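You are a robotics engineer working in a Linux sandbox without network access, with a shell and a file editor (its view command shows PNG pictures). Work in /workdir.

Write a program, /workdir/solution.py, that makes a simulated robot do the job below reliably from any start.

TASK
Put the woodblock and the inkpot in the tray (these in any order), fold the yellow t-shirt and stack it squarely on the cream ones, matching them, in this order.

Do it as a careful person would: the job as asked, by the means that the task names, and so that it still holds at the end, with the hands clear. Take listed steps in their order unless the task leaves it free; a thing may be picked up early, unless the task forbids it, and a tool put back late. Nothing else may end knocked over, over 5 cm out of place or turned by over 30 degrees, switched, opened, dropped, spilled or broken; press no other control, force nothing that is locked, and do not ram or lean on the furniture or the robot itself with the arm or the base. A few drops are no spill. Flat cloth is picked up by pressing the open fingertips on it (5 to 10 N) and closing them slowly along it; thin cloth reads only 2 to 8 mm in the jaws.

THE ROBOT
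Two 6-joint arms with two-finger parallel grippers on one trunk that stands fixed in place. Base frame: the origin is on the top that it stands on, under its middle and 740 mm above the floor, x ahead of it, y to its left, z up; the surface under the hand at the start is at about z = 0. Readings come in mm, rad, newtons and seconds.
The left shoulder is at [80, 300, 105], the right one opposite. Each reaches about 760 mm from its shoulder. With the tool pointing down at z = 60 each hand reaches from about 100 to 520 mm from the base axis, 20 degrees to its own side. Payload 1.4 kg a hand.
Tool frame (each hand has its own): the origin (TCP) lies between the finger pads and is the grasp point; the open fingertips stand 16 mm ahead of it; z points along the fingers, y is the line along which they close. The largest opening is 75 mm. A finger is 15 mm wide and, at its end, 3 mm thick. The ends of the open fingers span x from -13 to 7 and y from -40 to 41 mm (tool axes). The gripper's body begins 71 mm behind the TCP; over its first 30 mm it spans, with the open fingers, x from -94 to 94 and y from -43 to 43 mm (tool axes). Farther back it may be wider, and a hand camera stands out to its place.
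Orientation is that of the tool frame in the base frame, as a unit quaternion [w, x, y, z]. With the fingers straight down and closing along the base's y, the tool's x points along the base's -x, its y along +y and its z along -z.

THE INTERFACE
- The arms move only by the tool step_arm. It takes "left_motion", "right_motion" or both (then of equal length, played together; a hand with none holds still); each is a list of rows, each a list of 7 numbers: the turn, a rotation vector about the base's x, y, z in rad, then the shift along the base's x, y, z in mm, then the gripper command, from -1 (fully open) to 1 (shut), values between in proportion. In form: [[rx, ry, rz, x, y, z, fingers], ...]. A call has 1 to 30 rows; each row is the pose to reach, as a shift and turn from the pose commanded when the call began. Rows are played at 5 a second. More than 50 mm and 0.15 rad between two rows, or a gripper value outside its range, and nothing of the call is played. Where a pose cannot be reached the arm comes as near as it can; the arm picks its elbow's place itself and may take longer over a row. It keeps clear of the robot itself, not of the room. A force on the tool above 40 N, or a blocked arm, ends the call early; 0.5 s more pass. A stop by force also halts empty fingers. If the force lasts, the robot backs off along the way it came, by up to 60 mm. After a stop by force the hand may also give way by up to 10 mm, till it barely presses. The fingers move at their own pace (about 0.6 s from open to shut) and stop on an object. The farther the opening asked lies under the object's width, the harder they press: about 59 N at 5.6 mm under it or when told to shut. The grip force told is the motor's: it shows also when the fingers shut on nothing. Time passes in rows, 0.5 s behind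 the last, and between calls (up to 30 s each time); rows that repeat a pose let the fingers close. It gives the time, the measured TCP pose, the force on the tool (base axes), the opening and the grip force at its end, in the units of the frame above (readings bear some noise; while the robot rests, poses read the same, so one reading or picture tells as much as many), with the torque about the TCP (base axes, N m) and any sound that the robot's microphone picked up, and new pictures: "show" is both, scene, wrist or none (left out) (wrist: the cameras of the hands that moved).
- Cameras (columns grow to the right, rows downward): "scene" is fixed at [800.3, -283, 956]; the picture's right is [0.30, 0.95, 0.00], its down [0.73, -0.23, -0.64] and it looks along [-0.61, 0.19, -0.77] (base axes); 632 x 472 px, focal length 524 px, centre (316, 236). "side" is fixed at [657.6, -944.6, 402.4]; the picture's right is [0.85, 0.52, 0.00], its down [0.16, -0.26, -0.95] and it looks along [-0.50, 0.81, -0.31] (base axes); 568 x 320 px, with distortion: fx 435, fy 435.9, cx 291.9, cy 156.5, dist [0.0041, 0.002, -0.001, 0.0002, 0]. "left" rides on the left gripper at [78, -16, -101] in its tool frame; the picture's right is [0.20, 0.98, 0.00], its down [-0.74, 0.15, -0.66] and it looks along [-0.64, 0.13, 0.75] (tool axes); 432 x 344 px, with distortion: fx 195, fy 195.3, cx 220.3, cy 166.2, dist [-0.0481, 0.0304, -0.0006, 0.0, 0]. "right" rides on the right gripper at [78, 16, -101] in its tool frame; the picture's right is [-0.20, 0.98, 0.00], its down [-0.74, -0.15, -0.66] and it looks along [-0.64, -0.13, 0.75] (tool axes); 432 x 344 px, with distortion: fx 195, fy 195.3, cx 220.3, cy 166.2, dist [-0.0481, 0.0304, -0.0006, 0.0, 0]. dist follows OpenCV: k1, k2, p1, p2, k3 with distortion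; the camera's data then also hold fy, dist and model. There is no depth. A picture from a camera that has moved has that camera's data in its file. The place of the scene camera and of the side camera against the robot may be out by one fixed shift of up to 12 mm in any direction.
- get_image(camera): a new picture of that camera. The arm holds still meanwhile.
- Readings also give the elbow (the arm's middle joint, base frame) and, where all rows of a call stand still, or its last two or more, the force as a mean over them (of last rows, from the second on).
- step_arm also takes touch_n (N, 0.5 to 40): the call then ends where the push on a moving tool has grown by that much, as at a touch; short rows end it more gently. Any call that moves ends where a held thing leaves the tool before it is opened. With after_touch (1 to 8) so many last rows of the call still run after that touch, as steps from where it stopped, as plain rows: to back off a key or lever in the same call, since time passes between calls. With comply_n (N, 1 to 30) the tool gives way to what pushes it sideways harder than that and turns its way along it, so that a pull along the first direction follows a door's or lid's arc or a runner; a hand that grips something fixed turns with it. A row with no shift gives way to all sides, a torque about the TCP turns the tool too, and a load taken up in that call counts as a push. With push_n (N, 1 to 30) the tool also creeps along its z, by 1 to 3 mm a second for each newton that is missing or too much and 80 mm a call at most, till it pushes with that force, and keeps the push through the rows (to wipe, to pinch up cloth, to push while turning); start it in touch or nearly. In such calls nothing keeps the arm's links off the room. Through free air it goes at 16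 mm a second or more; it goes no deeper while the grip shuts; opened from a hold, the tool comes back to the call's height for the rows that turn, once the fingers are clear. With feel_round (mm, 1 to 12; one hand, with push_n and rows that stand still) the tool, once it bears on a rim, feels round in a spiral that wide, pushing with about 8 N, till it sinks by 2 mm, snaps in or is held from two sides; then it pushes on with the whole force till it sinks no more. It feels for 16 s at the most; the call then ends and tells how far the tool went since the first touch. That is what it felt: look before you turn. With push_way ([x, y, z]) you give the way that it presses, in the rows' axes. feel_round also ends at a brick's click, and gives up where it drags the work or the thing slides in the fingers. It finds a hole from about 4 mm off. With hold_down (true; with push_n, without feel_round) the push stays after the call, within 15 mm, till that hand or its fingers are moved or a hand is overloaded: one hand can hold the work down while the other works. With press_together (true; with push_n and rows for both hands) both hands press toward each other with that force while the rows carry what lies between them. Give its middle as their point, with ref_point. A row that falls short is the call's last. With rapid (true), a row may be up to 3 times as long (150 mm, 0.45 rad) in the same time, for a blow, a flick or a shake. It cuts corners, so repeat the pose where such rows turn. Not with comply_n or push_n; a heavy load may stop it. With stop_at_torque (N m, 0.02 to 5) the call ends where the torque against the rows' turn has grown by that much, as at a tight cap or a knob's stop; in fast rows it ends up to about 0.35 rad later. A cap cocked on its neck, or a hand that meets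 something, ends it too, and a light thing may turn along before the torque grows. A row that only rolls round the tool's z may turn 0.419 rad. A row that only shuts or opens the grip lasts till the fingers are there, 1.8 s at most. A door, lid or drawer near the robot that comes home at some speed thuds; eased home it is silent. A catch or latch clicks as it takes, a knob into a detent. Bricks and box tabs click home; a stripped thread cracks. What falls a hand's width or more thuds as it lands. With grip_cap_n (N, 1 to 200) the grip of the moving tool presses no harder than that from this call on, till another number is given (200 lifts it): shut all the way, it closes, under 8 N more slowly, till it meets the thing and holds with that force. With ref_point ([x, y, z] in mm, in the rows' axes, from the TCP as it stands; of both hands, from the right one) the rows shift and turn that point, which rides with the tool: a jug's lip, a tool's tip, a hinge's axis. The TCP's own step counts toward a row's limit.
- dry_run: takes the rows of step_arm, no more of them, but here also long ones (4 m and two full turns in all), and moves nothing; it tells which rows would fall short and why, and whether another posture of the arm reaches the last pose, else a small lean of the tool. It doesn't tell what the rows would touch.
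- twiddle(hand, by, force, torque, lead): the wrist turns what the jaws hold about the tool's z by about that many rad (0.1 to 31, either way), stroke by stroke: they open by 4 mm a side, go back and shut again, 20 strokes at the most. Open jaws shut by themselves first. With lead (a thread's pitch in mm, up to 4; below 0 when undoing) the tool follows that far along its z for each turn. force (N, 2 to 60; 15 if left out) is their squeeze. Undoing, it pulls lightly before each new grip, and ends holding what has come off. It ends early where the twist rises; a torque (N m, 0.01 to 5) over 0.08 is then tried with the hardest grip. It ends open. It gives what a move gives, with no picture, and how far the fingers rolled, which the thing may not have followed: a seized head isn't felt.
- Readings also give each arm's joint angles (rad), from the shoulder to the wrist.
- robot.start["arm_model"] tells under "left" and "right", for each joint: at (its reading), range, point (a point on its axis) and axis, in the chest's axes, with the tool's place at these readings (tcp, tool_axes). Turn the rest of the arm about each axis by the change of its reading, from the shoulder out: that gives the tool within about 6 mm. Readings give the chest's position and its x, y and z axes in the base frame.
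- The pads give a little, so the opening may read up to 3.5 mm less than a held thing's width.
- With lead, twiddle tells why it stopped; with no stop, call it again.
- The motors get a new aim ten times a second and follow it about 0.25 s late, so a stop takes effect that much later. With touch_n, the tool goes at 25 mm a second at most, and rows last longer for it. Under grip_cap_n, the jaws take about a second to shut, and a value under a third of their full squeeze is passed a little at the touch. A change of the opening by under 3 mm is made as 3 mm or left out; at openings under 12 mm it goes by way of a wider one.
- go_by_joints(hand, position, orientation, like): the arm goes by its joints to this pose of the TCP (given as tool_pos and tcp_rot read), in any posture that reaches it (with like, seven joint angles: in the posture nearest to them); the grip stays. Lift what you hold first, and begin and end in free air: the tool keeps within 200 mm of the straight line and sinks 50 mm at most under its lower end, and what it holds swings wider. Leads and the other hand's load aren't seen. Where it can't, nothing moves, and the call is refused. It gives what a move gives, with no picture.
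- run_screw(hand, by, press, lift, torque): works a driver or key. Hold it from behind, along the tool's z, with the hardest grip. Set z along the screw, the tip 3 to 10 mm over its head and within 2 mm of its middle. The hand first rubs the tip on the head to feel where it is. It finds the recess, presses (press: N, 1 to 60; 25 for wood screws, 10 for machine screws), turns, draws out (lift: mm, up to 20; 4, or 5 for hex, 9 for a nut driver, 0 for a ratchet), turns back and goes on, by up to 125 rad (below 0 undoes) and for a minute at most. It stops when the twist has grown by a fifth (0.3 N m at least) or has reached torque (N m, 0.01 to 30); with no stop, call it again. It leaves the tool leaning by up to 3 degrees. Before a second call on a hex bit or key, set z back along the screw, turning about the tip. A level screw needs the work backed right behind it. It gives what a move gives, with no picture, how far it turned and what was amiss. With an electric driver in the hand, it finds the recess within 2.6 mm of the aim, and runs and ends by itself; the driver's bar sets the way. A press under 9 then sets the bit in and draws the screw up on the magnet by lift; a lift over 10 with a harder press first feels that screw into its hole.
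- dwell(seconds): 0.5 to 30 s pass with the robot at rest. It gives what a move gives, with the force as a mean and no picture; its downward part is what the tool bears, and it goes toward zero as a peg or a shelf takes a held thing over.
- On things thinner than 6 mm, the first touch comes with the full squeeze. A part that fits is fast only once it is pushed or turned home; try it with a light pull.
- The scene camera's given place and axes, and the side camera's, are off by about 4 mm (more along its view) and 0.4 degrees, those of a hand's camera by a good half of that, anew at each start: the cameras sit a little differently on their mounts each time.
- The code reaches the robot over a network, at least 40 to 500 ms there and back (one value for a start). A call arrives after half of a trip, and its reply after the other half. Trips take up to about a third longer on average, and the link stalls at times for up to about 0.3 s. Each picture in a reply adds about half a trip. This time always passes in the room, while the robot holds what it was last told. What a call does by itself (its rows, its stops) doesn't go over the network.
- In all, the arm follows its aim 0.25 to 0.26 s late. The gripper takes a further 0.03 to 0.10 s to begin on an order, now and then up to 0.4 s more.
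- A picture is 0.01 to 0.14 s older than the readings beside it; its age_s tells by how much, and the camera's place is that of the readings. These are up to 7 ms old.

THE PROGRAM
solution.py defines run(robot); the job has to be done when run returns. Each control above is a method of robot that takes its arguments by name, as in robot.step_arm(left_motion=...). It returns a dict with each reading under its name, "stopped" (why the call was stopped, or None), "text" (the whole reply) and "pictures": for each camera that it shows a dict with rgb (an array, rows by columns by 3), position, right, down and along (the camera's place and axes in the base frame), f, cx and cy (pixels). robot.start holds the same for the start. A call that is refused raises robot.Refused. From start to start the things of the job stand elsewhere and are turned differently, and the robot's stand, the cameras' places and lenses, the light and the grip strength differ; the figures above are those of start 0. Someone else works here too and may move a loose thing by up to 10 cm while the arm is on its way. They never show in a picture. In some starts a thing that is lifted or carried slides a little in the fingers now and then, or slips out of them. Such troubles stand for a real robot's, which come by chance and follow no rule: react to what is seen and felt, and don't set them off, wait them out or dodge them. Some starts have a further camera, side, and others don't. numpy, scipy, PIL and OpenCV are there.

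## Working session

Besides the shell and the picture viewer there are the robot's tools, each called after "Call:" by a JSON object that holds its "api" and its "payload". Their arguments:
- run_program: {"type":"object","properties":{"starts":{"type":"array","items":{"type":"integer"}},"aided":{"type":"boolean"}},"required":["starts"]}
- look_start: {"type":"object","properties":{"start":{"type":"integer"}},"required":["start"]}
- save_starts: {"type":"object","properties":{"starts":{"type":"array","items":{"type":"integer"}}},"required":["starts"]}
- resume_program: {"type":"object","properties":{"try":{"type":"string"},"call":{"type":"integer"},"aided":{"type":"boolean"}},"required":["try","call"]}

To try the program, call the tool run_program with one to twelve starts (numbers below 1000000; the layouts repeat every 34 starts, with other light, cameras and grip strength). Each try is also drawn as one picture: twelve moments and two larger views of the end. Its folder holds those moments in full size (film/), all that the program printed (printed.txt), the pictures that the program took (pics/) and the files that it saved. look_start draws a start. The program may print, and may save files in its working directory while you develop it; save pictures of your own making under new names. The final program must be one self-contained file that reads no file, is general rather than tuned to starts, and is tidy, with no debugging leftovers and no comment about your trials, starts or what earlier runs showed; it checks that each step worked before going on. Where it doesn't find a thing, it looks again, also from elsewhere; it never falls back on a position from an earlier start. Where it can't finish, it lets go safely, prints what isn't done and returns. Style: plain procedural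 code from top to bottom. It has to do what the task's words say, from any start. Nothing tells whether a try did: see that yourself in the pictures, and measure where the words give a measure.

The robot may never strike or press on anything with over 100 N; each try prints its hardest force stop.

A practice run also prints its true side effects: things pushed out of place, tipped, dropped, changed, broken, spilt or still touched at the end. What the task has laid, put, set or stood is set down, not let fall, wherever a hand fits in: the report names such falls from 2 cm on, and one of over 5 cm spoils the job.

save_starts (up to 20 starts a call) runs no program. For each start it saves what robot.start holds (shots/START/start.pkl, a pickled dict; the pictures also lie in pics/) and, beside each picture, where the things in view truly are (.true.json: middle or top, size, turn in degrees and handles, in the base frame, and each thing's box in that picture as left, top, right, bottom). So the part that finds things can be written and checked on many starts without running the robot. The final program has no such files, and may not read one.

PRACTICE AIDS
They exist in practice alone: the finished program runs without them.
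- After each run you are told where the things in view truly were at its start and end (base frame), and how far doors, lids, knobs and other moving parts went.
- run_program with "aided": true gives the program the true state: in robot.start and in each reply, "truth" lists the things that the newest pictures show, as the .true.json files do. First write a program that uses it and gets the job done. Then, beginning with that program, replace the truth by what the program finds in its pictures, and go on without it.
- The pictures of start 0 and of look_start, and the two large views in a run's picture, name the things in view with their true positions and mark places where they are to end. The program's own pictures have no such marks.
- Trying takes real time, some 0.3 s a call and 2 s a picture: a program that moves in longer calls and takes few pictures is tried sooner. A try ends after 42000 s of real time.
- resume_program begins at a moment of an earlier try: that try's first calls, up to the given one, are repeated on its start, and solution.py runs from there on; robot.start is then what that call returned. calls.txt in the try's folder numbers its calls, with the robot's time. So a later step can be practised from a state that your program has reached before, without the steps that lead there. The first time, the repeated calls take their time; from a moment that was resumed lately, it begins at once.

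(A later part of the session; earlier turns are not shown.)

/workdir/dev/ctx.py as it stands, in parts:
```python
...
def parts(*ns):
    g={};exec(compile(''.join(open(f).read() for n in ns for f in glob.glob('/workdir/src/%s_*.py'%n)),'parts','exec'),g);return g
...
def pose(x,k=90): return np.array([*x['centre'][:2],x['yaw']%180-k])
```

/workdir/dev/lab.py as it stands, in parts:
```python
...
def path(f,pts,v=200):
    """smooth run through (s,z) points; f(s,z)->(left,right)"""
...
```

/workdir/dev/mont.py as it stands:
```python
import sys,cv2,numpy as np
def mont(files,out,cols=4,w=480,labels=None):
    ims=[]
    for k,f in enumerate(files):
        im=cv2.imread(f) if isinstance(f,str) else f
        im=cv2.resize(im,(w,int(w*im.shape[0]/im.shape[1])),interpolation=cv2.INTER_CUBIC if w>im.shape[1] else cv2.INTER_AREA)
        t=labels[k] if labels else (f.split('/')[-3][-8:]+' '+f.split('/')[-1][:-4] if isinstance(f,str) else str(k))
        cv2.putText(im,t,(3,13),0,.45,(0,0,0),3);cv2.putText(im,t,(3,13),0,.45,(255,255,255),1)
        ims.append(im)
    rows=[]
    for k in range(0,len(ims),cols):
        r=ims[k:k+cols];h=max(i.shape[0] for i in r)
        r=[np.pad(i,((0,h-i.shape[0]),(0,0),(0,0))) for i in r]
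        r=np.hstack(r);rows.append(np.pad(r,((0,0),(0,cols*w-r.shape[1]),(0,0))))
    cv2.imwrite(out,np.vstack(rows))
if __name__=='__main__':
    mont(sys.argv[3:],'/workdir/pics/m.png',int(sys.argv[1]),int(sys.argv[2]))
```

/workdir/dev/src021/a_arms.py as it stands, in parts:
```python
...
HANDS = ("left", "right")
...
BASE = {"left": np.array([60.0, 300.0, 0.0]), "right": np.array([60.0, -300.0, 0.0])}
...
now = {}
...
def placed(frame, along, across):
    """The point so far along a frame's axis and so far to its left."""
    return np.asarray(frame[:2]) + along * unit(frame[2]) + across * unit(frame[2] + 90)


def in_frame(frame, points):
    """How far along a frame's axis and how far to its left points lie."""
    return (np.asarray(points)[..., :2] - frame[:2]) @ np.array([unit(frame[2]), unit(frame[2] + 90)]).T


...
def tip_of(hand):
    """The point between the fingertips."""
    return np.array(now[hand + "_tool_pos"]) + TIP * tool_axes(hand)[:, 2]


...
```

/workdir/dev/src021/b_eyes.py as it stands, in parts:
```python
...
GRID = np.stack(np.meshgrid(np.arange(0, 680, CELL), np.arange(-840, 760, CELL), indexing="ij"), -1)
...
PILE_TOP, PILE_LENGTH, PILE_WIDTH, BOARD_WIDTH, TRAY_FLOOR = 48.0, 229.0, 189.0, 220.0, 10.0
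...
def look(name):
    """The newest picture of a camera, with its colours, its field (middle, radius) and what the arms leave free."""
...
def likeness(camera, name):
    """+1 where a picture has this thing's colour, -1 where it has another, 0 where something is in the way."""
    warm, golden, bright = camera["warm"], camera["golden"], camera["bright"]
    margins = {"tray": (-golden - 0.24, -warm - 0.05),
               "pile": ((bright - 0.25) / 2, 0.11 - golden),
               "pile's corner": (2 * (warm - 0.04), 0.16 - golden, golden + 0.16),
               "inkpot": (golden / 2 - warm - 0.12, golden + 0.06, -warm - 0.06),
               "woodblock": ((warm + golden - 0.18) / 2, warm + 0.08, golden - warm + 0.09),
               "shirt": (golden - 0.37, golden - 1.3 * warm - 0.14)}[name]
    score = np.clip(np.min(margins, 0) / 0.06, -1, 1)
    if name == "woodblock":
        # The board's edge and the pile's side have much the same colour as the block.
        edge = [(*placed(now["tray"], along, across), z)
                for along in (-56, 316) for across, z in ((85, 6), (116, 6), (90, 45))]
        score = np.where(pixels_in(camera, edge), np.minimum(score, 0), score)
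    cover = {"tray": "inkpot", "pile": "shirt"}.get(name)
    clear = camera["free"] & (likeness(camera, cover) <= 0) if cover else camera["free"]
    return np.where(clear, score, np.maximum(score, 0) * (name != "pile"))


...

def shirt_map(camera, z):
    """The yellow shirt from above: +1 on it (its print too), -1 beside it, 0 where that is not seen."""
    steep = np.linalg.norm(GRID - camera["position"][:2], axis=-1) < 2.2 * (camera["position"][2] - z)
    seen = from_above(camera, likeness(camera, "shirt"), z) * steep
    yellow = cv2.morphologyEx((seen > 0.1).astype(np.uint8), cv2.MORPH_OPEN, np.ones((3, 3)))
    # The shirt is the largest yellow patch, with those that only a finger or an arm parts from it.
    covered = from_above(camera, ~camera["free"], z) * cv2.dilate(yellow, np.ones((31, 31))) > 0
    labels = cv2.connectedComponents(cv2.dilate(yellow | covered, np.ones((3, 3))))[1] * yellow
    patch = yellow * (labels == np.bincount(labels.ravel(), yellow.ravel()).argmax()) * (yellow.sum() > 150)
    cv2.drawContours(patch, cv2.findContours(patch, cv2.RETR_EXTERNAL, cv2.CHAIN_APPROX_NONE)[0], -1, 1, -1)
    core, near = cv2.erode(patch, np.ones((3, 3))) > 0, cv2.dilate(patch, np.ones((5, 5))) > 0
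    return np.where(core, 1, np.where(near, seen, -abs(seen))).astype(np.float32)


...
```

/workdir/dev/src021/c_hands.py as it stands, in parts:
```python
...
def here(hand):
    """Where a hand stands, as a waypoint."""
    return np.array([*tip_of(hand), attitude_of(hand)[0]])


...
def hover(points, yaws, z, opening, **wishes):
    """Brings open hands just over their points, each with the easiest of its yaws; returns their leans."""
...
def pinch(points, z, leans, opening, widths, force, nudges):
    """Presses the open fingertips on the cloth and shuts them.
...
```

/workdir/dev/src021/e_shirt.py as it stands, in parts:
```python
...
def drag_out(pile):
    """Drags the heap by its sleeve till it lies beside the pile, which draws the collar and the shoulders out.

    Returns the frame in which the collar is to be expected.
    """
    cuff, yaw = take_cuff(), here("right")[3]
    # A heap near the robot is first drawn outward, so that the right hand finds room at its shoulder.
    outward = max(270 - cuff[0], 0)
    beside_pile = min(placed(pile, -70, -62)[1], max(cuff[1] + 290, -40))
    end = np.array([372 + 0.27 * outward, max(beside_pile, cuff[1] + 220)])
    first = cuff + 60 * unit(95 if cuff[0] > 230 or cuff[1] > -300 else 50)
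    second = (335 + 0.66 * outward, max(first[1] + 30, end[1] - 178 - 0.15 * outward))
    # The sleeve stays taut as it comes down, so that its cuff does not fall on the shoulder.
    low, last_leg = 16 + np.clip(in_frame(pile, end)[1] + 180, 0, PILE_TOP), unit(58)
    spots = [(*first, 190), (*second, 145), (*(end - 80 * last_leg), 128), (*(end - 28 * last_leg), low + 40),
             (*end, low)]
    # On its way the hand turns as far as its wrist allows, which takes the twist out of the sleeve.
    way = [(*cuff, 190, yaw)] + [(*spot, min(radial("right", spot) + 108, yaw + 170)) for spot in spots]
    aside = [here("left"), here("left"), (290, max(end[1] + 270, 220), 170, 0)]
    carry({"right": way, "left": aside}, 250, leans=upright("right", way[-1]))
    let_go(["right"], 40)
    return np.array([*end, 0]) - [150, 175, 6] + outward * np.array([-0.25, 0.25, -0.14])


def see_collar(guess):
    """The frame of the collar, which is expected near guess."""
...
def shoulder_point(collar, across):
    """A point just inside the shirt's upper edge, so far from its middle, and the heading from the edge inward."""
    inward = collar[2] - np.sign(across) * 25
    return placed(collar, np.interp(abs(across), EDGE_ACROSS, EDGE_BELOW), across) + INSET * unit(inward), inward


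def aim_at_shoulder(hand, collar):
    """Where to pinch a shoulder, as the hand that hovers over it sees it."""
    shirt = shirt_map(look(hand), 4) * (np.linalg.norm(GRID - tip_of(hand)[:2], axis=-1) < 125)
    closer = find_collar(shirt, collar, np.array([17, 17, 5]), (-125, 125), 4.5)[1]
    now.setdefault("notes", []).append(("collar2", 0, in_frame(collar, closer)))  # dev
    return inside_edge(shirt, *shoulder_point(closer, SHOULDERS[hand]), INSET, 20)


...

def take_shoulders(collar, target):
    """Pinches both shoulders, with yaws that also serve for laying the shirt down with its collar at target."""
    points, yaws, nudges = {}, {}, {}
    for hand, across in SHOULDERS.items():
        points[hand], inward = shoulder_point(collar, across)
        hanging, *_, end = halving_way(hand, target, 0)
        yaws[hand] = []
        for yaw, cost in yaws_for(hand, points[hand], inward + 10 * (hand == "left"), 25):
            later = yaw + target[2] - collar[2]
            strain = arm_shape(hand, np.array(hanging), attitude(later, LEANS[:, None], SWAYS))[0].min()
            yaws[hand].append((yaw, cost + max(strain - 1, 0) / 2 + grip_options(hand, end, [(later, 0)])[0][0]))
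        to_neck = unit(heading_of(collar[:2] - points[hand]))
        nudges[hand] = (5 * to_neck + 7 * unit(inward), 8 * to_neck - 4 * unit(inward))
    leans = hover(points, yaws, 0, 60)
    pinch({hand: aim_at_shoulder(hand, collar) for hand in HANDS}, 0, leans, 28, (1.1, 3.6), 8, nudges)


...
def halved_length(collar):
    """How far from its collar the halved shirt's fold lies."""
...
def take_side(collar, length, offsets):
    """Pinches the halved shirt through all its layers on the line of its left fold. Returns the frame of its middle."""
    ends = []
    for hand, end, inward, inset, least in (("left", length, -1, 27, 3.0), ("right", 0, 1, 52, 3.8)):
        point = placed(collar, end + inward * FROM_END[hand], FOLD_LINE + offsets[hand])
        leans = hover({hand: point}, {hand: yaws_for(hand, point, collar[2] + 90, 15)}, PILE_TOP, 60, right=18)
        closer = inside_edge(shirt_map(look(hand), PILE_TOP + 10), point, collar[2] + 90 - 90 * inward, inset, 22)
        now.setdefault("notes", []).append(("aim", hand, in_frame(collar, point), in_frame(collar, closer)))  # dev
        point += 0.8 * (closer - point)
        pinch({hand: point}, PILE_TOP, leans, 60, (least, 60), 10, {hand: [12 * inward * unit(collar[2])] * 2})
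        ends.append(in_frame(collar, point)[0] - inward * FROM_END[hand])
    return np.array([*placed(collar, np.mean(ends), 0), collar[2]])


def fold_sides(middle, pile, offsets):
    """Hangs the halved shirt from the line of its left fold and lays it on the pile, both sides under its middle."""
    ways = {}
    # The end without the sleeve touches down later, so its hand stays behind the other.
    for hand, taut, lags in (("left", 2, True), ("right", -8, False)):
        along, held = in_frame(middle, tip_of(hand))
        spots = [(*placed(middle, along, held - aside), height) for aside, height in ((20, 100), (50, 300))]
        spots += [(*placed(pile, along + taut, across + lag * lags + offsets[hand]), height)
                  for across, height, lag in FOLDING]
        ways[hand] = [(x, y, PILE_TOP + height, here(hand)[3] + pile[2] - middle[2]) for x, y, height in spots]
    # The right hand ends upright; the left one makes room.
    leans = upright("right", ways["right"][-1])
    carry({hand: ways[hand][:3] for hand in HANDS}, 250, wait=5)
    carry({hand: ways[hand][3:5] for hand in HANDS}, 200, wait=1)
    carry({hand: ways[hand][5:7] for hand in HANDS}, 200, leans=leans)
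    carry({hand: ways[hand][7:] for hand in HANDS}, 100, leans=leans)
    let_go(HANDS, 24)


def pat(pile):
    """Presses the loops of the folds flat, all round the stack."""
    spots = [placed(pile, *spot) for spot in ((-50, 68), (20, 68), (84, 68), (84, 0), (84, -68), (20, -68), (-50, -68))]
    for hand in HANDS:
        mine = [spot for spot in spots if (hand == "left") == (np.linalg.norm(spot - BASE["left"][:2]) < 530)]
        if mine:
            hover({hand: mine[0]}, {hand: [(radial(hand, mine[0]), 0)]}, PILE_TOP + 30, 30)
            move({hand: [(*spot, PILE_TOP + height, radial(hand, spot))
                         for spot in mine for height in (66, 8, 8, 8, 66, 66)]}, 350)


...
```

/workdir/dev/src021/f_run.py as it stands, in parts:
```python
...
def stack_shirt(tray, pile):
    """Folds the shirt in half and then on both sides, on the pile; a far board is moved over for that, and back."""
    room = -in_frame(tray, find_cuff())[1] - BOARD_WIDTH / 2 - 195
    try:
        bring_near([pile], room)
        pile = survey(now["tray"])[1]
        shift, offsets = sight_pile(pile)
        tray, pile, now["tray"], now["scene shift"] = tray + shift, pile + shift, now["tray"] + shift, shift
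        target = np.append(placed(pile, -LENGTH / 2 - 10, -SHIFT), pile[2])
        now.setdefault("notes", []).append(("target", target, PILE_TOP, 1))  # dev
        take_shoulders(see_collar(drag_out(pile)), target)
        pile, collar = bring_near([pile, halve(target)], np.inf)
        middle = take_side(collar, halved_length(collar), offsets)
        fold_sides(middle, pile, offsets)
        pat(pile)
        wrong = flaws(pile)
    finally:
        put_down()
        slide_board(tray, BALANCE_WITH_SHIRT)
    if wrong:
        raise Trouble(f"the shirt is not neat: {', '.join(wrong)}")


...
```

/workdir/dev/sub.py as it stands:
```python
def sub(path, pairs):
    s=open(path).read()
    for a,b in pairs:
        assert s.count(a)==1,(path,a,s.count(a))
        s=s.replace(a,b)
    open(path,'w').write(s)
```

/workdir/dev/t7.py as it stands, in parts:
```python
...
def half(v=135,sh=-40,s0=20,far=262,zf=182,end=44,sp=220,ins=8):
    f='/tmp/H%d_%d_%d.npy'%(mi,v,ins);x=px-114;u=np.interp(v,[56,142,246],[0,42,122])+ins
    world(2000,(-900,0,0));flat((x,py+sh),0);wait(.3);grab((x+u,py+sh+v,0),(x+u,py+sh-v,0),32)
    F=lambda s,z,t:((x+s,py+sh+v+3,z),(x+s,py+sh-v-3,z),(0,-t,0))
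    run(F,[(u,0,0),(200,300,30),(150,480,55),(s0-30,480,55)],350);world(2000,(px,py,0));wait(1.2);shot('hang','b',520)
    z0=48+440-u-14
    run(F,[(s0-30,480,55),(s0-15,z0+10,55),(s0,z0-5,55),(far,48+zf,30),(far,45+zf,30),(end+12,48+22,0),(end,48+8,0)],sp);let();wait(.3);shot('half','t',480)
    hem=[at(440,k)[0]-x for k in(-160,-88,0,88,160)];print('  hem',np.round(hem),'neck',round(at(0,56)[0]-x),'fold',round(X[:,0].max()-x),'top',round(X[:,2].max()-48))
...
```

```bash
cd /workdir; time python3 dev/t40.py 21:315,327,313,320,328,330,311,329,309,319,323,339 20:282,291,280,283,301,273,278,288,281,292,298,274 2>&1 | cut -c1-200
```

```text
315 9 out 132 end [404. -38.] dy -55 clear  73 rR 146 rL 467 dist 232 z  9 [ 4. -2.] [1. 7.] [(5.5, 6.2), (5.5, 4.0)] hem [-79. -42.] C [-44. -30.] D [18. 47.] (array([-97., -82.]), array([118.,  90.]
327 21 out 178 end [417. -62.] dy -53 clear  20 rR 150 rL 496 dist 212 z  9 [-10.  -7.] [-2.  3.] [(5.1, 6.2), (5.1, 4.9)] hem [-71. -54.] C [ 8. 56.] D [-22.  15.] (array([-106., -104.]), array([113.
313 7 out 139 end [412. -37.] dy -59 clear  32 rR 170 rL 490 dist 200 z  8 [ 10. -16.] [13. 14.] [(6.2, 6.6), (6.2, 6.2)] hem [-59. -36.] C [25. -9.] D [58. 26.] (array([-107.,  -81.]), array([118., 1
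320 14 out 118 end [401. -39.] dy -44 clear  38 rR 160 rL 470 dist 208 z  7 [  6. -10.] [ 8. 11.] [(3.3, 5.1), (3.3, 4.8)] hem [-68. -59.] C [ 2. 24.] D [-32.  29.] (array([-125.,  -86.]), array([105.
328 22 out 116 end [399. -58.] dy -37 clear  10 rR 154 rL 464 dist 227 z  8 [8. 6.] [ 8. 11.] [(3.4, 5.4), (3.4, 5.3)] hem [-78. -49.] C [ 5. 33.] D [-16.  22.] (array([-121.,  -88.]), array([112.,  9
330 24 out 113 end [396. -58.] dy -58 clear  17 rR 152 rL 491 dist 214 z 10 [ -1. -11.] [1. 6.] [(4.2, 5.9), (4.2, 3.4)] hem [ 46. 110.] C [ 26. -47.] D [27. 44.] (array([-91., -79.]), array([167.,  9
311 5 out  38 end [381. -52.] dy -69 clear  35 rR 184 rL 481 dist 225 z  7 [13. -2.] [2. 4.] [(3.9, 5.3), (3.9, 4.9)] hem [-39. -30.] C [ -9. -50.] D [-13.  14.] (array([-104.,  -78.]), array([120.,  
329 23 out  65 end [390. -59.] dy -59 clear  38 rR 168 rL 479 dist 218 z  7 [20. -0.] [13. 11.] [(6.3, 6.5), (5.7, 6.2)] hem [-102.  -62.] C [  2. -22.] D [ 4. 20.] (array([-117.,  -78.]), array([96.,
309 3 out   0 end [364. -70.] dy -80 clear  66 rR 214 rL 510 dist 220 z 10 [ -4. -13.] [-9.  1.] [(4.6, 6.3), (4.8, 4.9)] hem [-57. -60.] C [-13. -31.] D [-49.  29.] (array([-112.,  -88.]), array([118
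319 13 out   0 end [367. -41.] dy -60 clear  70 rR 183 rL 468 dist 220 z  3 [ 3. -8.] [0. 5.] [(6.8, 7.0), (6.6, 6.5)] hem [-75. -57.] C [  3. -18.] D [89. 40.] (array([-107.,  -90.]), array([118., 10
323 17 out  99 end [392. -67.] dy -53 clear  21 rR 157 rL 484 dist 229 z  7 [7. 1.] [4. 4.] [(3.4, 7.0), (3.4, 6.2)] hem [-98. -68.] C [  1. -18.] D [-30.  38.] (array([-107.,  -89.]), array([99., 93.
339 33 out  55 end [382. -39.] dy -47 clear  18 rR 158 rL 450 dist 229 z 11 [16. 13.] [15. 13.] [(3.8, 4.9), (3.8, 4.9)] hem [-29. -73.] C [ -6. -38.] D [ 4. 26.] (array([-113.,  -79.]), array([112., 
282 10 out   6 end [374. 146.] dy -92 clear  52 rR 255 rL 322 dist 233 z  2 [ 7. 12.] [ 9. 14.] [(5.9, 7.0), (5.9, 4.2)] hem [-60. -25.] C [  3. -32.] D [15.  2.] (array([ -91., -109.]), array([113., 
291 19 out  25 end [369.  -9.] dy -69 clear  22 rR 192 rL 462 dist 205 z  3 [  9. -19.] [5. 3.] [(4.9, 5.3), (4.9, 4.9)] hem [-58.  44.] C [ 28. -15.] D [63. 59.] (array([-85., -80.]), array([120., 10
280 8 out  39 end [371. 142.] dy -60 clear  40 rR 231 rL 315 dist 209 z  4 [ 7. -7.] [ 8. 13.] [(5.6, 5.4), (5.2, 5.0)] hem [-63. -33.] C [ -9. -40.] D [19. 14.] (array([-104.,  -82.]), array([110.,  
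283 11 out  59 end [375. -32.] dy -78 clear  33 rR 168 rL 475 dist 218 z  4 [  8. -10.] [7. 5.] [(4.0, 6.6), (4.2, 5.9)] hem [-95. -13.] C [-15. -32.] D [41. 27.] (array([-110.,  -84.]), array([121., 
301 29 out   3 end [367.  47.] dy -91 clear  65 rR 228 rL 405 dist 230 z  6 [-6. -1.] [-4.  1.] [(6.6, 6.6), (4.5, 4.2)] hem [-27. -12.] C [-19. -58.] D [17. 23.] (array([-112., -103.]), array([123., 
273 1 out   0 end [368.  33.] dy -78 clear  56 rR 222 rL 416 dist 228 z  6 [ -7. -12.] [-1. -2.] [(7.0, 6.5), (7.0, 6.1)] hem [-89. -59.] C [ 22. -41.] D [-10.  18.] (array([-110.,  -85.]), array([110
278 6 out 113 end [367. -71.] dy -53 clear  20 rR 151 rL 485 dist 227 z  5 [16.  9.] [14. 11.] [(4.4, 7.8), (4.4, 7.0)] hem [-64. -76.] C [  2. -30.] D [10. 22.] (array([ -93., -105.]), array([110.,  
288 16 out  88 end [365. -72.] dy -60 clear  27 rR 165 rL 482 dist 244 z  3 [15. 13.] [ 4. -1.] [(3.9, 6.2), (3.9, 5.1)] hem [-71. -54.] C [5. 4.] D [-1. 27.] (array([-112.,  -89.]), array([108.,  88.
281 9 out 136 end [370. -43.] dy-124 clear 141 rR 157 rL 516 dist 238 z 13 [0. 3.] [-7. -4.] [(6.8, 5.7), (6.8, 3.4)] hem [108. 101.] C [-26. -40.] D [-41. -83.] (array([ -93., -110.]), array([145.,  
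292 20 out  85 end [363. -89.] dy -73 clear  50 rR 174 rL 492 dist 235 z  9 [-0.  6.] [9. 7.] [(5.5, 6.0), (5.3, 3.8)] hem [-37. -53.] C [  1. -42.] D [-22.   8.] (array([-100.,  -91.]), array([117., 
298 26 out  34 end [364. -38.] dy -76 clear  86 rR 163 rL 456 dist 236 z  6 [-0.  1.] [-1. -0.] [(7.8, 6.2), (7.8, 4.8)] hem [-76. -52.] C [43. 14.] D [39. -4.] (array([-107.,  -89.]), array([116.,  9
274 2 out 132 end [368. -41.] dy -62 clear  48 rR 143 rL 461 dist 239 z  6 [-1. -3.] [-10.  -2.] [(6.1, 7.0), (6.1, 6.7)] hem [-62. -48.] C [-35. -45.] D [ 8. 13.] (array([-109., -100.]), array([117.,
real	0m0.528s
user	0m0.551s
sys	0m0.073s
```

```bash
cd /workdir; cat > dev/t45.py <<'EOF'
"""drag end options. RUN:ids"""
import sys;sys.path.insert(0,'/workdir/dev')
from ctx import *
g=parts('a','b','c','e');globals().update({k:v for k,v in g.items() if k[0]!='_'})
np.set_printoptions(precision=0,suppress=True,linewidth=220,legacy='1.25')
for spec in sys.argv[1:]:
  run,ids=spec.split(':');run=int(run)
  for i in map(int,ids.split(',')):
    L=util.log(run,i)
    def tips(n):
        for e in L[:n+1]: now.update(e['r'])
        return {h:tip_of(h) for h in HANDS}
    def pile(n): return pose([x for e in L[:n+1] for x in e['r'].get('truth') or [] if x['name'].startswith('folded') and x['centre'][2]>30][-1])
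    d=[n for n,e in enumerate(L) if e['tag']=='drag_out.carry'];P=np.array(pile(d[0]))
    cuff=tips(d[0]-1)['right'];end=tips(d[-1])['right'];c1=[x for e in L for x in e.get('notes',[]) if x[0]=='collar1'][-1][2]
    sp=shoulder_point(c1,111)[0];out=max(270-cuff[0],0)
    a,b,c=placed(P,-70,-62)[1],max(cuff[1]+290,-40),cuff[1]+220
    old=max(min(a,b),c);new=max(min(placed(P,-70,-70)[1]-0.2*out,b),c)
    sp2=sp+[0,new-old]
    print(i,i%34,'pile',P,'cuff',cuff[:2],'out%4d'%out,'a%4d b%4d c%4d'%(a,b,c),'old%4d new%4d'%(old,new),'end',end[:2],'sp',sp,in_frame(P,sp),'clear%4d ->%4d'%(-in_frame(P,sp)[1]-94.5,-in_frame(P,sp2)[1]-94.5),'rL%4d'%np.linalg.norm(sp2-BASE['left'][:2]))
EOF
python3 dev/t45.py 21:315,327,313,320,328,330,311,329,309,319,323,339 20:282,291,280,283,301,273,278,288,281,292,298,274
```

```text
315 9 pile [339.  78.   7.] cuff [ 138. -420.] out 132 a   7 b -40 c-200 old -40 new -40 end [404. -38.] sp [319. -93.] [ -41. -168.] clear  73 ->  73 rL 470
327 21 pile [342.   5.   7.] cuff [  92. -492.] out 178 a -65 b -40 c-272 old -65 new-108 end [417. -62.] sp [ 309. -115.] [ -47. -115.] clear  20 ->  64 rL 522
313 7 pile [394.  28.  -1.] cuff [ 130. -452.] out 139 a -32 b -40 c-231 old -40 new -68 end [412. -37.] sp [287. -97.] [-105. -127.] clear  32 ->  61 rL 482
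320 14 pile [368.  34. -12.] cuff [ 151. -440.] out 118 a -12 b -40 c-220 old -40 new -43 end [401. -39.] sp [283. -84.] [ -58. -133.] clear  38 ->  42 rL 447
328 22 pile [389. -15. -15.] cuff [ 153. -459.] out 116 a -56 b -40 c-239 old -56 new -87 end [399. -58.] sp [284. -95.] [ -80. -105.] clear  10 ->  40 rL 481
330 24 pile [388.  -6.  -1.] cuff [ 156. -428.] out 113 a -66 b -40 c-207 old -66 new -97 end [396. -58.] sp [ 296. -116.] [ -90. -112.] clear  17 ->  47 rL 505
311 5 pile [401.  14.   2.] cuff [ 231. -384.] out  38 a -50 b -40 c-163 old -50 new -66 end [381. -52.] sp [ 247. -122.] [-159. -130.] clear  35 ->  51 rL 475
329 23 pile [413.  -7.  -8.] cuff [ 205. -331.] out  65 a -58 b -40 c-110 old -58 new -79 end [390. -59.] sp [ 252. -119.] [-144. -133.] clear  38 ->  59 rL 479
309 3 pile [430. -12.  -9.] cuff [ 323. -424.] out   0 a -62 b -40 c-204 old -62 new -70 end [364. -70.] sp [ 278. -151.] [-129. -161.] clear  66 ->  74 rL 507
319 13 pile [382.  62.  -1.] cuff [ 285. -408.] out   0 a   1 b -40 c-187 old -40 new -40 end [367. -41.] sp [ 278. -101.] [-101. -165.] clear  70 ->  70 rL 456
323 17 pile [353.  -2.   2.] cuff [ 170. -492.] out  99 a -66 b -40 c-271 old -66 new -94 end [392. -67.] sp [ 289. -121.] [ -68. -116.] clear  21 ->  49 rL 503
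339 33 pile [402.  20.  -3.] cuff [ 215. -454.] out  55 a -38 b -40 c-234 old -40 new -57 end [382. -39.] sp [274. -86.] [-123. -113.] clear  18 ->  35 rL 456
282 10 pile [418. 214.   5.] cuff [ 264. -111.] out   6 a 146 b 179 c 109 old 146 new 136 end [374. 146.] sp [267.  53.] [-164. -147.] clear  52 ->  61 rL 329
291 19 pile [383.  27.  -5.] cuff [ 245. -277.] out  25 a -28 b  12 c -57 old -28 new -41 end [369.  -9.] sp [256. -79.] [-117. -117.] clear  22 ->  35 rL 438
280 8 pile [426. 192.  -9.] cuff [ 231. -106.] out  39 a 141 b 183 c 113 old 141 new 125 end [371. 142.] sp [261.  82.] [-145. -135.] clear  40 ->  55 rL 308
283 11 pile [408.  45.  10.] cuff [ 210. -323.] out  59 a -28 b -32 c-102 old -32 new -48 end [375. -32.] sp [ 262. -110.] [-170. -128.] clear  33 ->  48 rL 471
301 29 pile [423. 102.  -6.] cuff [ 266. -211.] out   3 a  47 b  78 c   8 old  47 new  38 end [367.  47.] sp [280. -44.] [-127. -160.] clear  65 ->  74 rL 415
273 1 pile [389.  83. -13.] cuff [ 289. -236.] out   0 a  38 b  53 c -16 old  38 new  30 end [368.  33.] sp [272. -45.] [ -85. -151.] clear  56 ->  64 rL 411
278 6 pile [362. -27. -12.] cuff [ 156. -509.] out 113 a -73 b -40 c-288 old -73 new-103 end [367. -71.] sp [ 268. -124.] [ -71. -115.] clear  20 ->  50 rL 500
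288 16 pile [370. -19.  -5.] cuff [ 182. -579.] out  88 a -74 b -40 c-358 old -74 new-100 end [365. -72.] sp [ 257. -132.] [-102. -122.] clear  27 ->  53 rL 498
281 9 pile [339.  78.   7.] cuff [ 133. -422.] out 136 a   7 b -40 c-202 old -40 new -40 end [370. -43.] sp [ 283. -167.] [ -85. -236.] clear 141 -> 141 rL 517
292 20 pile [364. -21.  -2.] cuff [ 185. -547.] out  85 a -80 b -40 c-326 old -80 new-105 end [363. -89.] sp [ 257. -162.] [-102. -145.] clear  50 ->  75 rL 525
298 26 pile [387.  58.  -4.] cuff [ 236. -437.] out  34 a   1 b -40 c-217 old -40 new -40 end [364. -38.] sp [ 257. -115.] [-117. -181.] clear  86 ->  86 rL 459
274 2 pile [401.  40.   0.] cuff [ 138. -490.] out 132 a -22 b -40 c-269 old -40 new -56 end [368. -41.] sp [ 289. -103.] [-112. -143.] clear  48 ->  65 rL 477
```

```bash
cd /workdir; cat > /tmp/ed.py <<'EOF'
import sys;sys.path.insert(0,'/workdir/dev')
from sub import sub
sub('src/e_shirt.py',[
('''    beside_pile = min(placed(pile, -70, -62)[1], max(cuff[1] + 290, -40))
''','''    beside_pile = np.clip(placed(pile, -70, -76)[1] - 0.2 * outward, -96, max(cuff[1] + 290, -40))
'''),
('''def aim_at_shoulder(hand, collar):
    """Where to pinch a shoulder, as the hand that hovers over it sees it."""
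    shirt = shirt_map(look(hand), 4) * (np.linalg.norm(GRID - tip_of(hand)[:2], axis=-1) < 125)
''','''def aim_at_shoulder(hand, collar, pile):
    """Where to pinch a shoulder, as the hand that hovers over it sees it."""
    camera = look(hand)
    shirt = shirt_map(camera, 4) * (np.linalg.norm(GRID - tip_of(hand)[:2], axis=-1) < 125)
    shirt = np.where(behind_pile(camera, pile), np.maximum(shirt, 0), shirt)
'''),
('''def take_shoulders(collar, target):''','''def take_shoulders(collar, target, pile):'''),
('''    leans = hover(points, yaws, 0, 60)
    pinch({hand: aim_at_shoulder(hand, collar) for hand in HANDS}''','''    # Close beside the pile, the open fingers hover higher.
    leans = hover(points, yaws, np.clip(in_frame(pile, points["left"])[1] + PILE_WIDTH / 2 + 45, 0, 25), 60)
    pinch({hand: aim_at_shoulder(hand, collar, pile) for hand in HANDS}'''),
('''    """Pinches the halved shirt through all its layers on the line of its left fold. Returns the frame of its middle."""
    ends = []
''','''    """Pinches the halved shirt through all its layers on the line of its left fold.

    Returns the frame of its middle, and how much lower than it reads each hand is.
    """
    ends, sags = [], {}
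'''),
('FOLD_LINE + offsets[hand])','FOLD_LINE + 0.4 * offsets[hand])'),
('''    return np.array([*placed(collar, np.mean(ends), 0), collar[2]])
''','''        sags[hand] = 1.3 * np.clip(tip_of(hand)[2] - PILE_TOP - 6, -6, 14)
    now.setdefault("notes", []).append(("sags", sags))  # dev
    return np.array([*placed(collar, np.mean(ends), 0), collar[2]]), sags
'''),
('def fold_sides(middle, pile, offsets):','def fold_sides(middle, pile, offsets, sags):'),
('''        ways[hand] = [(x, y, PILE_TOP + height, here(hand)[3] + pile[2] - middle[2]) for x, y, height in spots]
''','''        yaw = here(hand)[3] + pile[2] - middle[2]
        ways[hand] = [(x, y, PILE_TOP + height + sags[hand], yaw) for x, y, height in spots]
'''),
('''    spots = [placed(pile, *spot) for spot in ((-50, 68), (20, 68), (84, 68), (84, 0), (84, -68), (20, -68), (-50, -68))]
''','''    half = [(-50, 68), (20, 68), (84, 68), (84, 22)]
    spots = [placed(pile, along, side * across) for side in (1, -1) for along, across in half[::side]]
'''),
])
sub('src/f_run.py',[
('take_shoulders(see_collar(drag_out(pile)), target)','take_shoulders(see_collar(drag_out(pile)), target, pile)'),
('''        middle = take_side(collar, halved_length(collar), offsets)
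        fold_sides(middle, pile, offsets)''','''        middle, sags = take_side(collar, halved_length(collar), offsets)
        fold_sides(middle, pile, offsets, sags)'''),
])
sub('src/b_eyes.py',[
('''    if name == "woodblock":
''','''    if name == "pile's corner":
        # Close up, the pile's top may be too bright to show any colour.
        score = np.where(camera["rgb"].min(-1) > 244, 1, score)
    if name == "woodblock":
'''),
('''def shirt_map(camera, z):''','''def behind_pile(camera, pile):
    """A map of the table that the pile hides from a camera."""
    eye = np.asarray(camera["position"])
    crossing = GRID + (eye[:2] - GRID) * PILE_TOP / eye[2]
    return (abs(in_frame(pile, crossing)) < [PILE_LENGTH / 2 + 5, PILE_WIDTH / 2 + 5]).all(-1)


def shirt_map(camera, z):'''),
])
EOF
python3 /tmp/ed.py; cat dev/t37.py; cat dev/t43.py; cat dev/t44.py; cat dev/ctx.py; cat dev/var.py; cat dev/spy.py
```

```text
"""sight fits: scene guess (red), fit (blue), truth (green)"""
import sys;sys.path.insert(0,'/workdir/dev')
from ctx import *
np.set_printoptions(precision=0,suppress=True,linewidth=200,legacy='1.25')
g=parts('a','b');globals().update({k:v for k,v in g.items() if k[0]!='_'});ims=[];labs=[]
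for spec in sys.argv[1:]:
  run,ids=spec.split(':');run=int(run)
  for i in map(int,ids.split(',')):
    L=util.log(run,i);T=None
    for k,e in enumerate(L):
        for x in e['r'].get('truth') or []:
            if x['name'].startswith('folded') and x['centre'][2]>30: T=pose(x)
        for n in e.get('notes',[]):
            if n[0]=='sight':
                at(g,run,i,k);h=n[1];c=look(h);sc=n[3];fit=pile_beside(h,sc);im=c['rgb'][...,::-1].copy()
                s=likeness(c,"pile's corner");cv2.drawContours(im,cv2.findContours((s>0).astype(np.uint8),cv2.RETR_LIST,cv2.CHAIN_APPROX_NONE)[0],-1,(255,0,255),1)
                for fr,cc in((sc,(0,0,255)),(fit,(255,0,0)),(T,(0,255,0))):
                    O=np.vstack([np.linspace(a,b,8) for a,b in zip(PILE_OUTLINE,np.roll(PILE_OUTLINE,-1,0))])
                    p,d=project(c,at_height([placed(fr,*q) for q in O],48))
                    for a,b,da,db in zip(p,np.roll(p,-1,0),d,np.roll(d,-1)):
                        if min(da,db)>20: cv2.line(im,tuple(a.astype(int)),tuple(b.astype(int)),cc,1)
                ims.append(im);labs.append('%d %s %s'%(i,h[0],in_frame(T,fit)))
mont(ims,'/workdir/pics/m.png',4,432,labs)
"""side pinches step by step (collar frame, minus the aim). RUN:ids ..."""
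import sys;sys.path.insert(0,'/workdir/dev')
from ctx import *
g=parts('a','b','c','e');globals().update({k:v for k,v in g.items() if k[0]!='_'})
np.set_printoptions(precision=0,suppress=True,linewidth=220,legacy='1.25');h=sys.argv[1]
for spec in sys.argv[2:]:
  run,ids=spec.split(':');run=int(run)
  for i in map(int,ids.split(',')):
    L=util.log(run,i);N=lambda k:[x for e in L for x in e.get('notes',[]) if x[0]==k];col=N('lengths')[0][2];a=[x for x in N('aim') if x[1]==h][0];aim=a[2]+.8*(a[3]-a[2]);out=[];on=False
    for n,e in enumerate(L):
        now.update(e['r'])
        if any(x[0]=='aim' for x in e.get('notes',[])): on=[x for x in e['notes'] if x[0]=='aim'][0][1]==h;A=np.array(attitude_of(h)) if on else None;att=A if on else globals().get('att')
        if on and e['tag'].startswith('take_side') and 'let_go' not in e['tag']: out.append('%s%s'%('P' if e['args'].get('push_n') else '',np.r_[in_frame(col,tip_of(h))-aim,tip_of(h)[2]].round().astype(int).tolist()))
    p=placed(col,*aim);print(i,'r%d'%np.linalg.norm(p-BASE[h][:2]),'rad%d'%(radial(h,p)-col[2]),att-[col[2],0,0],*out)
"""regression of the sleeve's end on skew and heights"""
import sys;sys.path.insert(0,'/workdir/dev')
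from ctx import *
g=parts('a','b','c','e');globals().update({k:v for k,v in g.items() if k[0]!='_'})
np.set_printoptions(precision=0,suppress=True,linewidth=220,legacy='1.25');R=[]
for spec in sys.argv[1:]:
  run,ids=spec.split(':');run=int(run)
  for i in map(int,ids.split(',')):
    L=util.log(run,i)
    def tips(n):
        for e in L[:n+1]: now.update(e['r'])
        return {h:tip_of(h) for h in HANDS}
    def pile(n): return pose([x for e in L[:n+1] for x in e['r'].get('truth') or [] if x['name'].startswith('folded') and x['centre'][2]>30][-1])
    N=lambda k:[x for e in L for x in e.get('notes',[]) if x[0]==k]
    f=[n for n,e in enumerate(L) if e['tag']=='fold_sides.carry' and 'left_tool_pos' in e['r']];col=N('lengths')[0][2];aim={x[1]:x[2] for x in N('aim')};t=tips(f[0]-1)
    zp={h:tips(max(n for n,e in enumerate(L) if e['tag']=='take_side.pinch' and e['args'].get('push_n') and h+'_motion' in e['args']))[h][2] for h in HANDS}
    got={h:in_frame(col,t[h]) for h in HANDS};off={h:aim[h][1]-87 for h in HANDS};P=pile(f[0]);T=[tips(n) for n in f]
    P2=pile(len(L)-1);y=[util.yel(e) for e in L if util.yel(e)][-1];oc=in_frame(P2,y['own_corners']);E=N('end')[0];dv={h:got[h][1]-aim[h][1] for h in HANDS}
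    row=(off['right']-off['left'],dv['right']-dv['left'],zp['right']-zp['left'],T[0]['left'][2]-T[0]['right'][2],T[1]['left'][2]-T[1]['right'][2],got['left'][0]-got['right'][0]-np.linalg.norm(T[1]['left']-T[1]['right']),np.median(N('lengths')[0][1][:3]),oc[3][0],E[3][0],E[3][1],(E[1][0]+E[2][0])/2,(E[1][1]+E[2][1])/2)
    R.append(row);print(i,np.array(row),np.array([zp['left'],zp['right']]),np.r_[in_frame(P,T[-1]['left']),in_frame(P,T[-1]['right'])])
R=np.array(R);np.set_printoptions(precision=2);print('off dv dzpinch dzhang dztouch slack len | D necku neckv midu midv');print(np.corrcoef(R.T)[:7].round(2));print(R.mean(0),R.std(0))
for k in(7,8,9):
  for cols in([0,1],[2],[2,4],[0,2],[0,1,2,4],[0,2,4,5]):
    A=np.c_[R[:,cols],np.ones(len(R))];b=np.linalg.lstsq(A,R[:,k],rcond=None)[0];r=R[:,k]-A@b;s=np.sqrt(r@r/(len(R)-A.shape[1]));print(k,cols,b,'+-',s*np.sqrt(np.diag(np.linalg.inv(A.T@A))),round(s,1))
"""the program's functions, with the readings of a logged call"""
import sys;sys.path.insert(0,'/workdir/dev');import util,numpy as np,cv2,glob
from mont import mont
def prog(f='/workdir/solution.py'):
    g={};exec(compile(open(f).read(),f,'exec'),g);return g
def parts(*ns):
    g={};exec(compile(''.join(open(f).read() for n in ns for f in glob.glob('/workdir/src/%s_*.py'%n)),'parts','exec'),g);return g
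def begin(g,s):
    now=g['now'];now.clear();now.update(s);now['opening']={'left':75.,'right':75.};now['scene']=s['pictures']['scene']
    if 'table_hues' in g: now['table']={c:g['table_hues'](s['pictures'][c]) for c in('scene','left','right')};now['scene shift']=np.zeros(3)
def pic(run,i,L,n,cam):
    fs=sorted(glob.glob(f'/workdir/runs/{run:03d}_start{i}/pics/*_{cam}.png'));k=sum(cam in e['r']['cams'] for e in L[:n])
    return dict(L[n]['r']['cams'][cam],rgb=cv2.imread(fs[k])[...,::-1].copy())
def at(g,run,i,tag,k=-1):
    """sets now[] to the state after that call; returns the log entry"""
    L=util.log(run,i);idx=tag if isinstance(tag,int) else [n for n,e in enumerate(L) if e['tag']==tag and (e['r']['cams'] or 'left_tool_pos' in e['r'])][k];now=g['now']
    begin(g,dict(L[0]['r'],pictures={c:pic(run,i,L,0,c) for c in L[0]['r']['cams']}))
    for e in L[:idx+1]: now.update({a:b for a,b in e['r'].items() if a!='cams'})
    now['pictures']={c:pic(run,i,L,idx,c) for c in L[idx]['r']['cams']};now['opening']=L[idx].get('opening');now.update(L[idx].get('state',{}));return L[idx]
def pose(x,k=90): return np.array([*x['centre'][:2],x['yaw']%180-k])


def before(spy):
    k=VAR['k']=layout() if 'cream1' in TRUTH else -1
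_pat=pat;_flaws=flaws
def pat(pile):
    now['robot'].get_image(camera='scene');side_look()
    if TRUTH: report('laid')
    _pat(pile)
def flaws(pile):
    w=_flaws(pile);side_look()
    if TRUTH: report('end')
    wrist_views(pile)
    return w


# ---------------------------------------------------------------- practice logger
import pickle,time,os,sys
LOG=[];TRUTH={};TAG=['start'];VAR={}
class Spy:
    def __init__(s,robot): s.r=robot;s.Refused=robot.Refused;s.start=s.keep(robot.start,None)
    def keep(s,r,args):
        for x in r.get('truth') or []:
            n=x['name']
            if n=='tray' and 'top' in x: n='traytop'
            if n.startswith('folded'): n='cream%d'%(x['centre'][2]>30)
            TRUTH[n]=x
        q={k:v for k,v in r.items() if k!='pictures'};q['cams']={c:{k:v for k,v in p.items() if k!='rgb'} for c,p in (r.get('pictures') or {}).items()}
        if LOG: LOG[-1]['notes']=now.pop('notes',[])+now.pop('fits',[])
        LOG.append(dict(tag=TAG[0],args=args,r=q,wall=time.time(),strain=now.pop('strain',None),opening=dict(now.get('opening',{})),state={k:now[k] for k in('scene shift',) if k in now}))
        with open('log.pkl','wb') as f: pickle.dump(LOG,f)
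        if r.get('stopped') or 'out of reach' in r.get('text',''): print('STOP',TAG[0],r.get('stopped'),[l[:120] for l in r['text'].split('\n') if 'out of reach' in l])
        r={k:v for k,v in r.items() if k!='truth'};r.setdefault('pictures',{});return r
    def name(s):
        f=sys._getframe(2);ns=[]
        while f and f.f_code.co_name!='run': ns.append(f.f_code.co_name);f=f.f_back
        ns=[n for n in ns[::-1] if n not in('move','play','fold_shirt','stack_shirt','main','side_look')];TAG[0]='.'.join(ns[:1]+ns[1:][-1:])
    def step_arm(s,**k):
        s.name()
        if 'show' not in k:
            if TAG[0] in('halve.carry','fold_sides.carry') and not any(now['opening'].values()) and sum(e['tag']==TAG[0] and 'scene' in e['r']['cams'] for e in LOG)<2 and len(k['left_motion'])<30: k['show']='scene'
            elif TAG[0].endswith('.pinch') and k.get('push_n'): k['show']='wrist'
        r=s.keep(s.r.step_arm(**k),k)
        if k.get('show')=='scene' and not any(now['opening'].values()) and 'side' in s.start['pictures'] and VAR.get('side',1): s.keep(s.r.get_image(camera='side'),{})
        return r
    def get_image(s,**k): s.name();return s.keep(s.r.get_image(**k),k)
def note(*a): now.setdefault('notes',[]).append(a)
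def say(*a): note(*a);print(*[np.round(x,1) if isinstance(x,(float,np.ndarray,np.floating)) else x for x in a])
def side_look():
    if 'side' in now['robot'].start['pictures']: now['robot'].get_image(camera='side')
main=run
def run(robot):
    spy=Spy(robot)
    try:
        if 'before' in globals(): before(spy)
        main(spy)
        if 'after' in globals(): after()
    except Exception as e:
        import traceback;print('TROUBLE',repr(e)[:200],[t.lineno for t in traceback.extract_tb(e.__traceback__)])
    LOG[-1]['notes']=now.pop('notes',[])+now.pop('fits',[])
    with open('log.pkl','wb') as f: pickle.dump(LOG,f)
```

```bash
cd /workdir; time python3 dev/t37.py 21:330,315,327,313,320,328,311,329
```

```text
real	0m2.517s
user	0m2.355s
sys	0m0.192s
```

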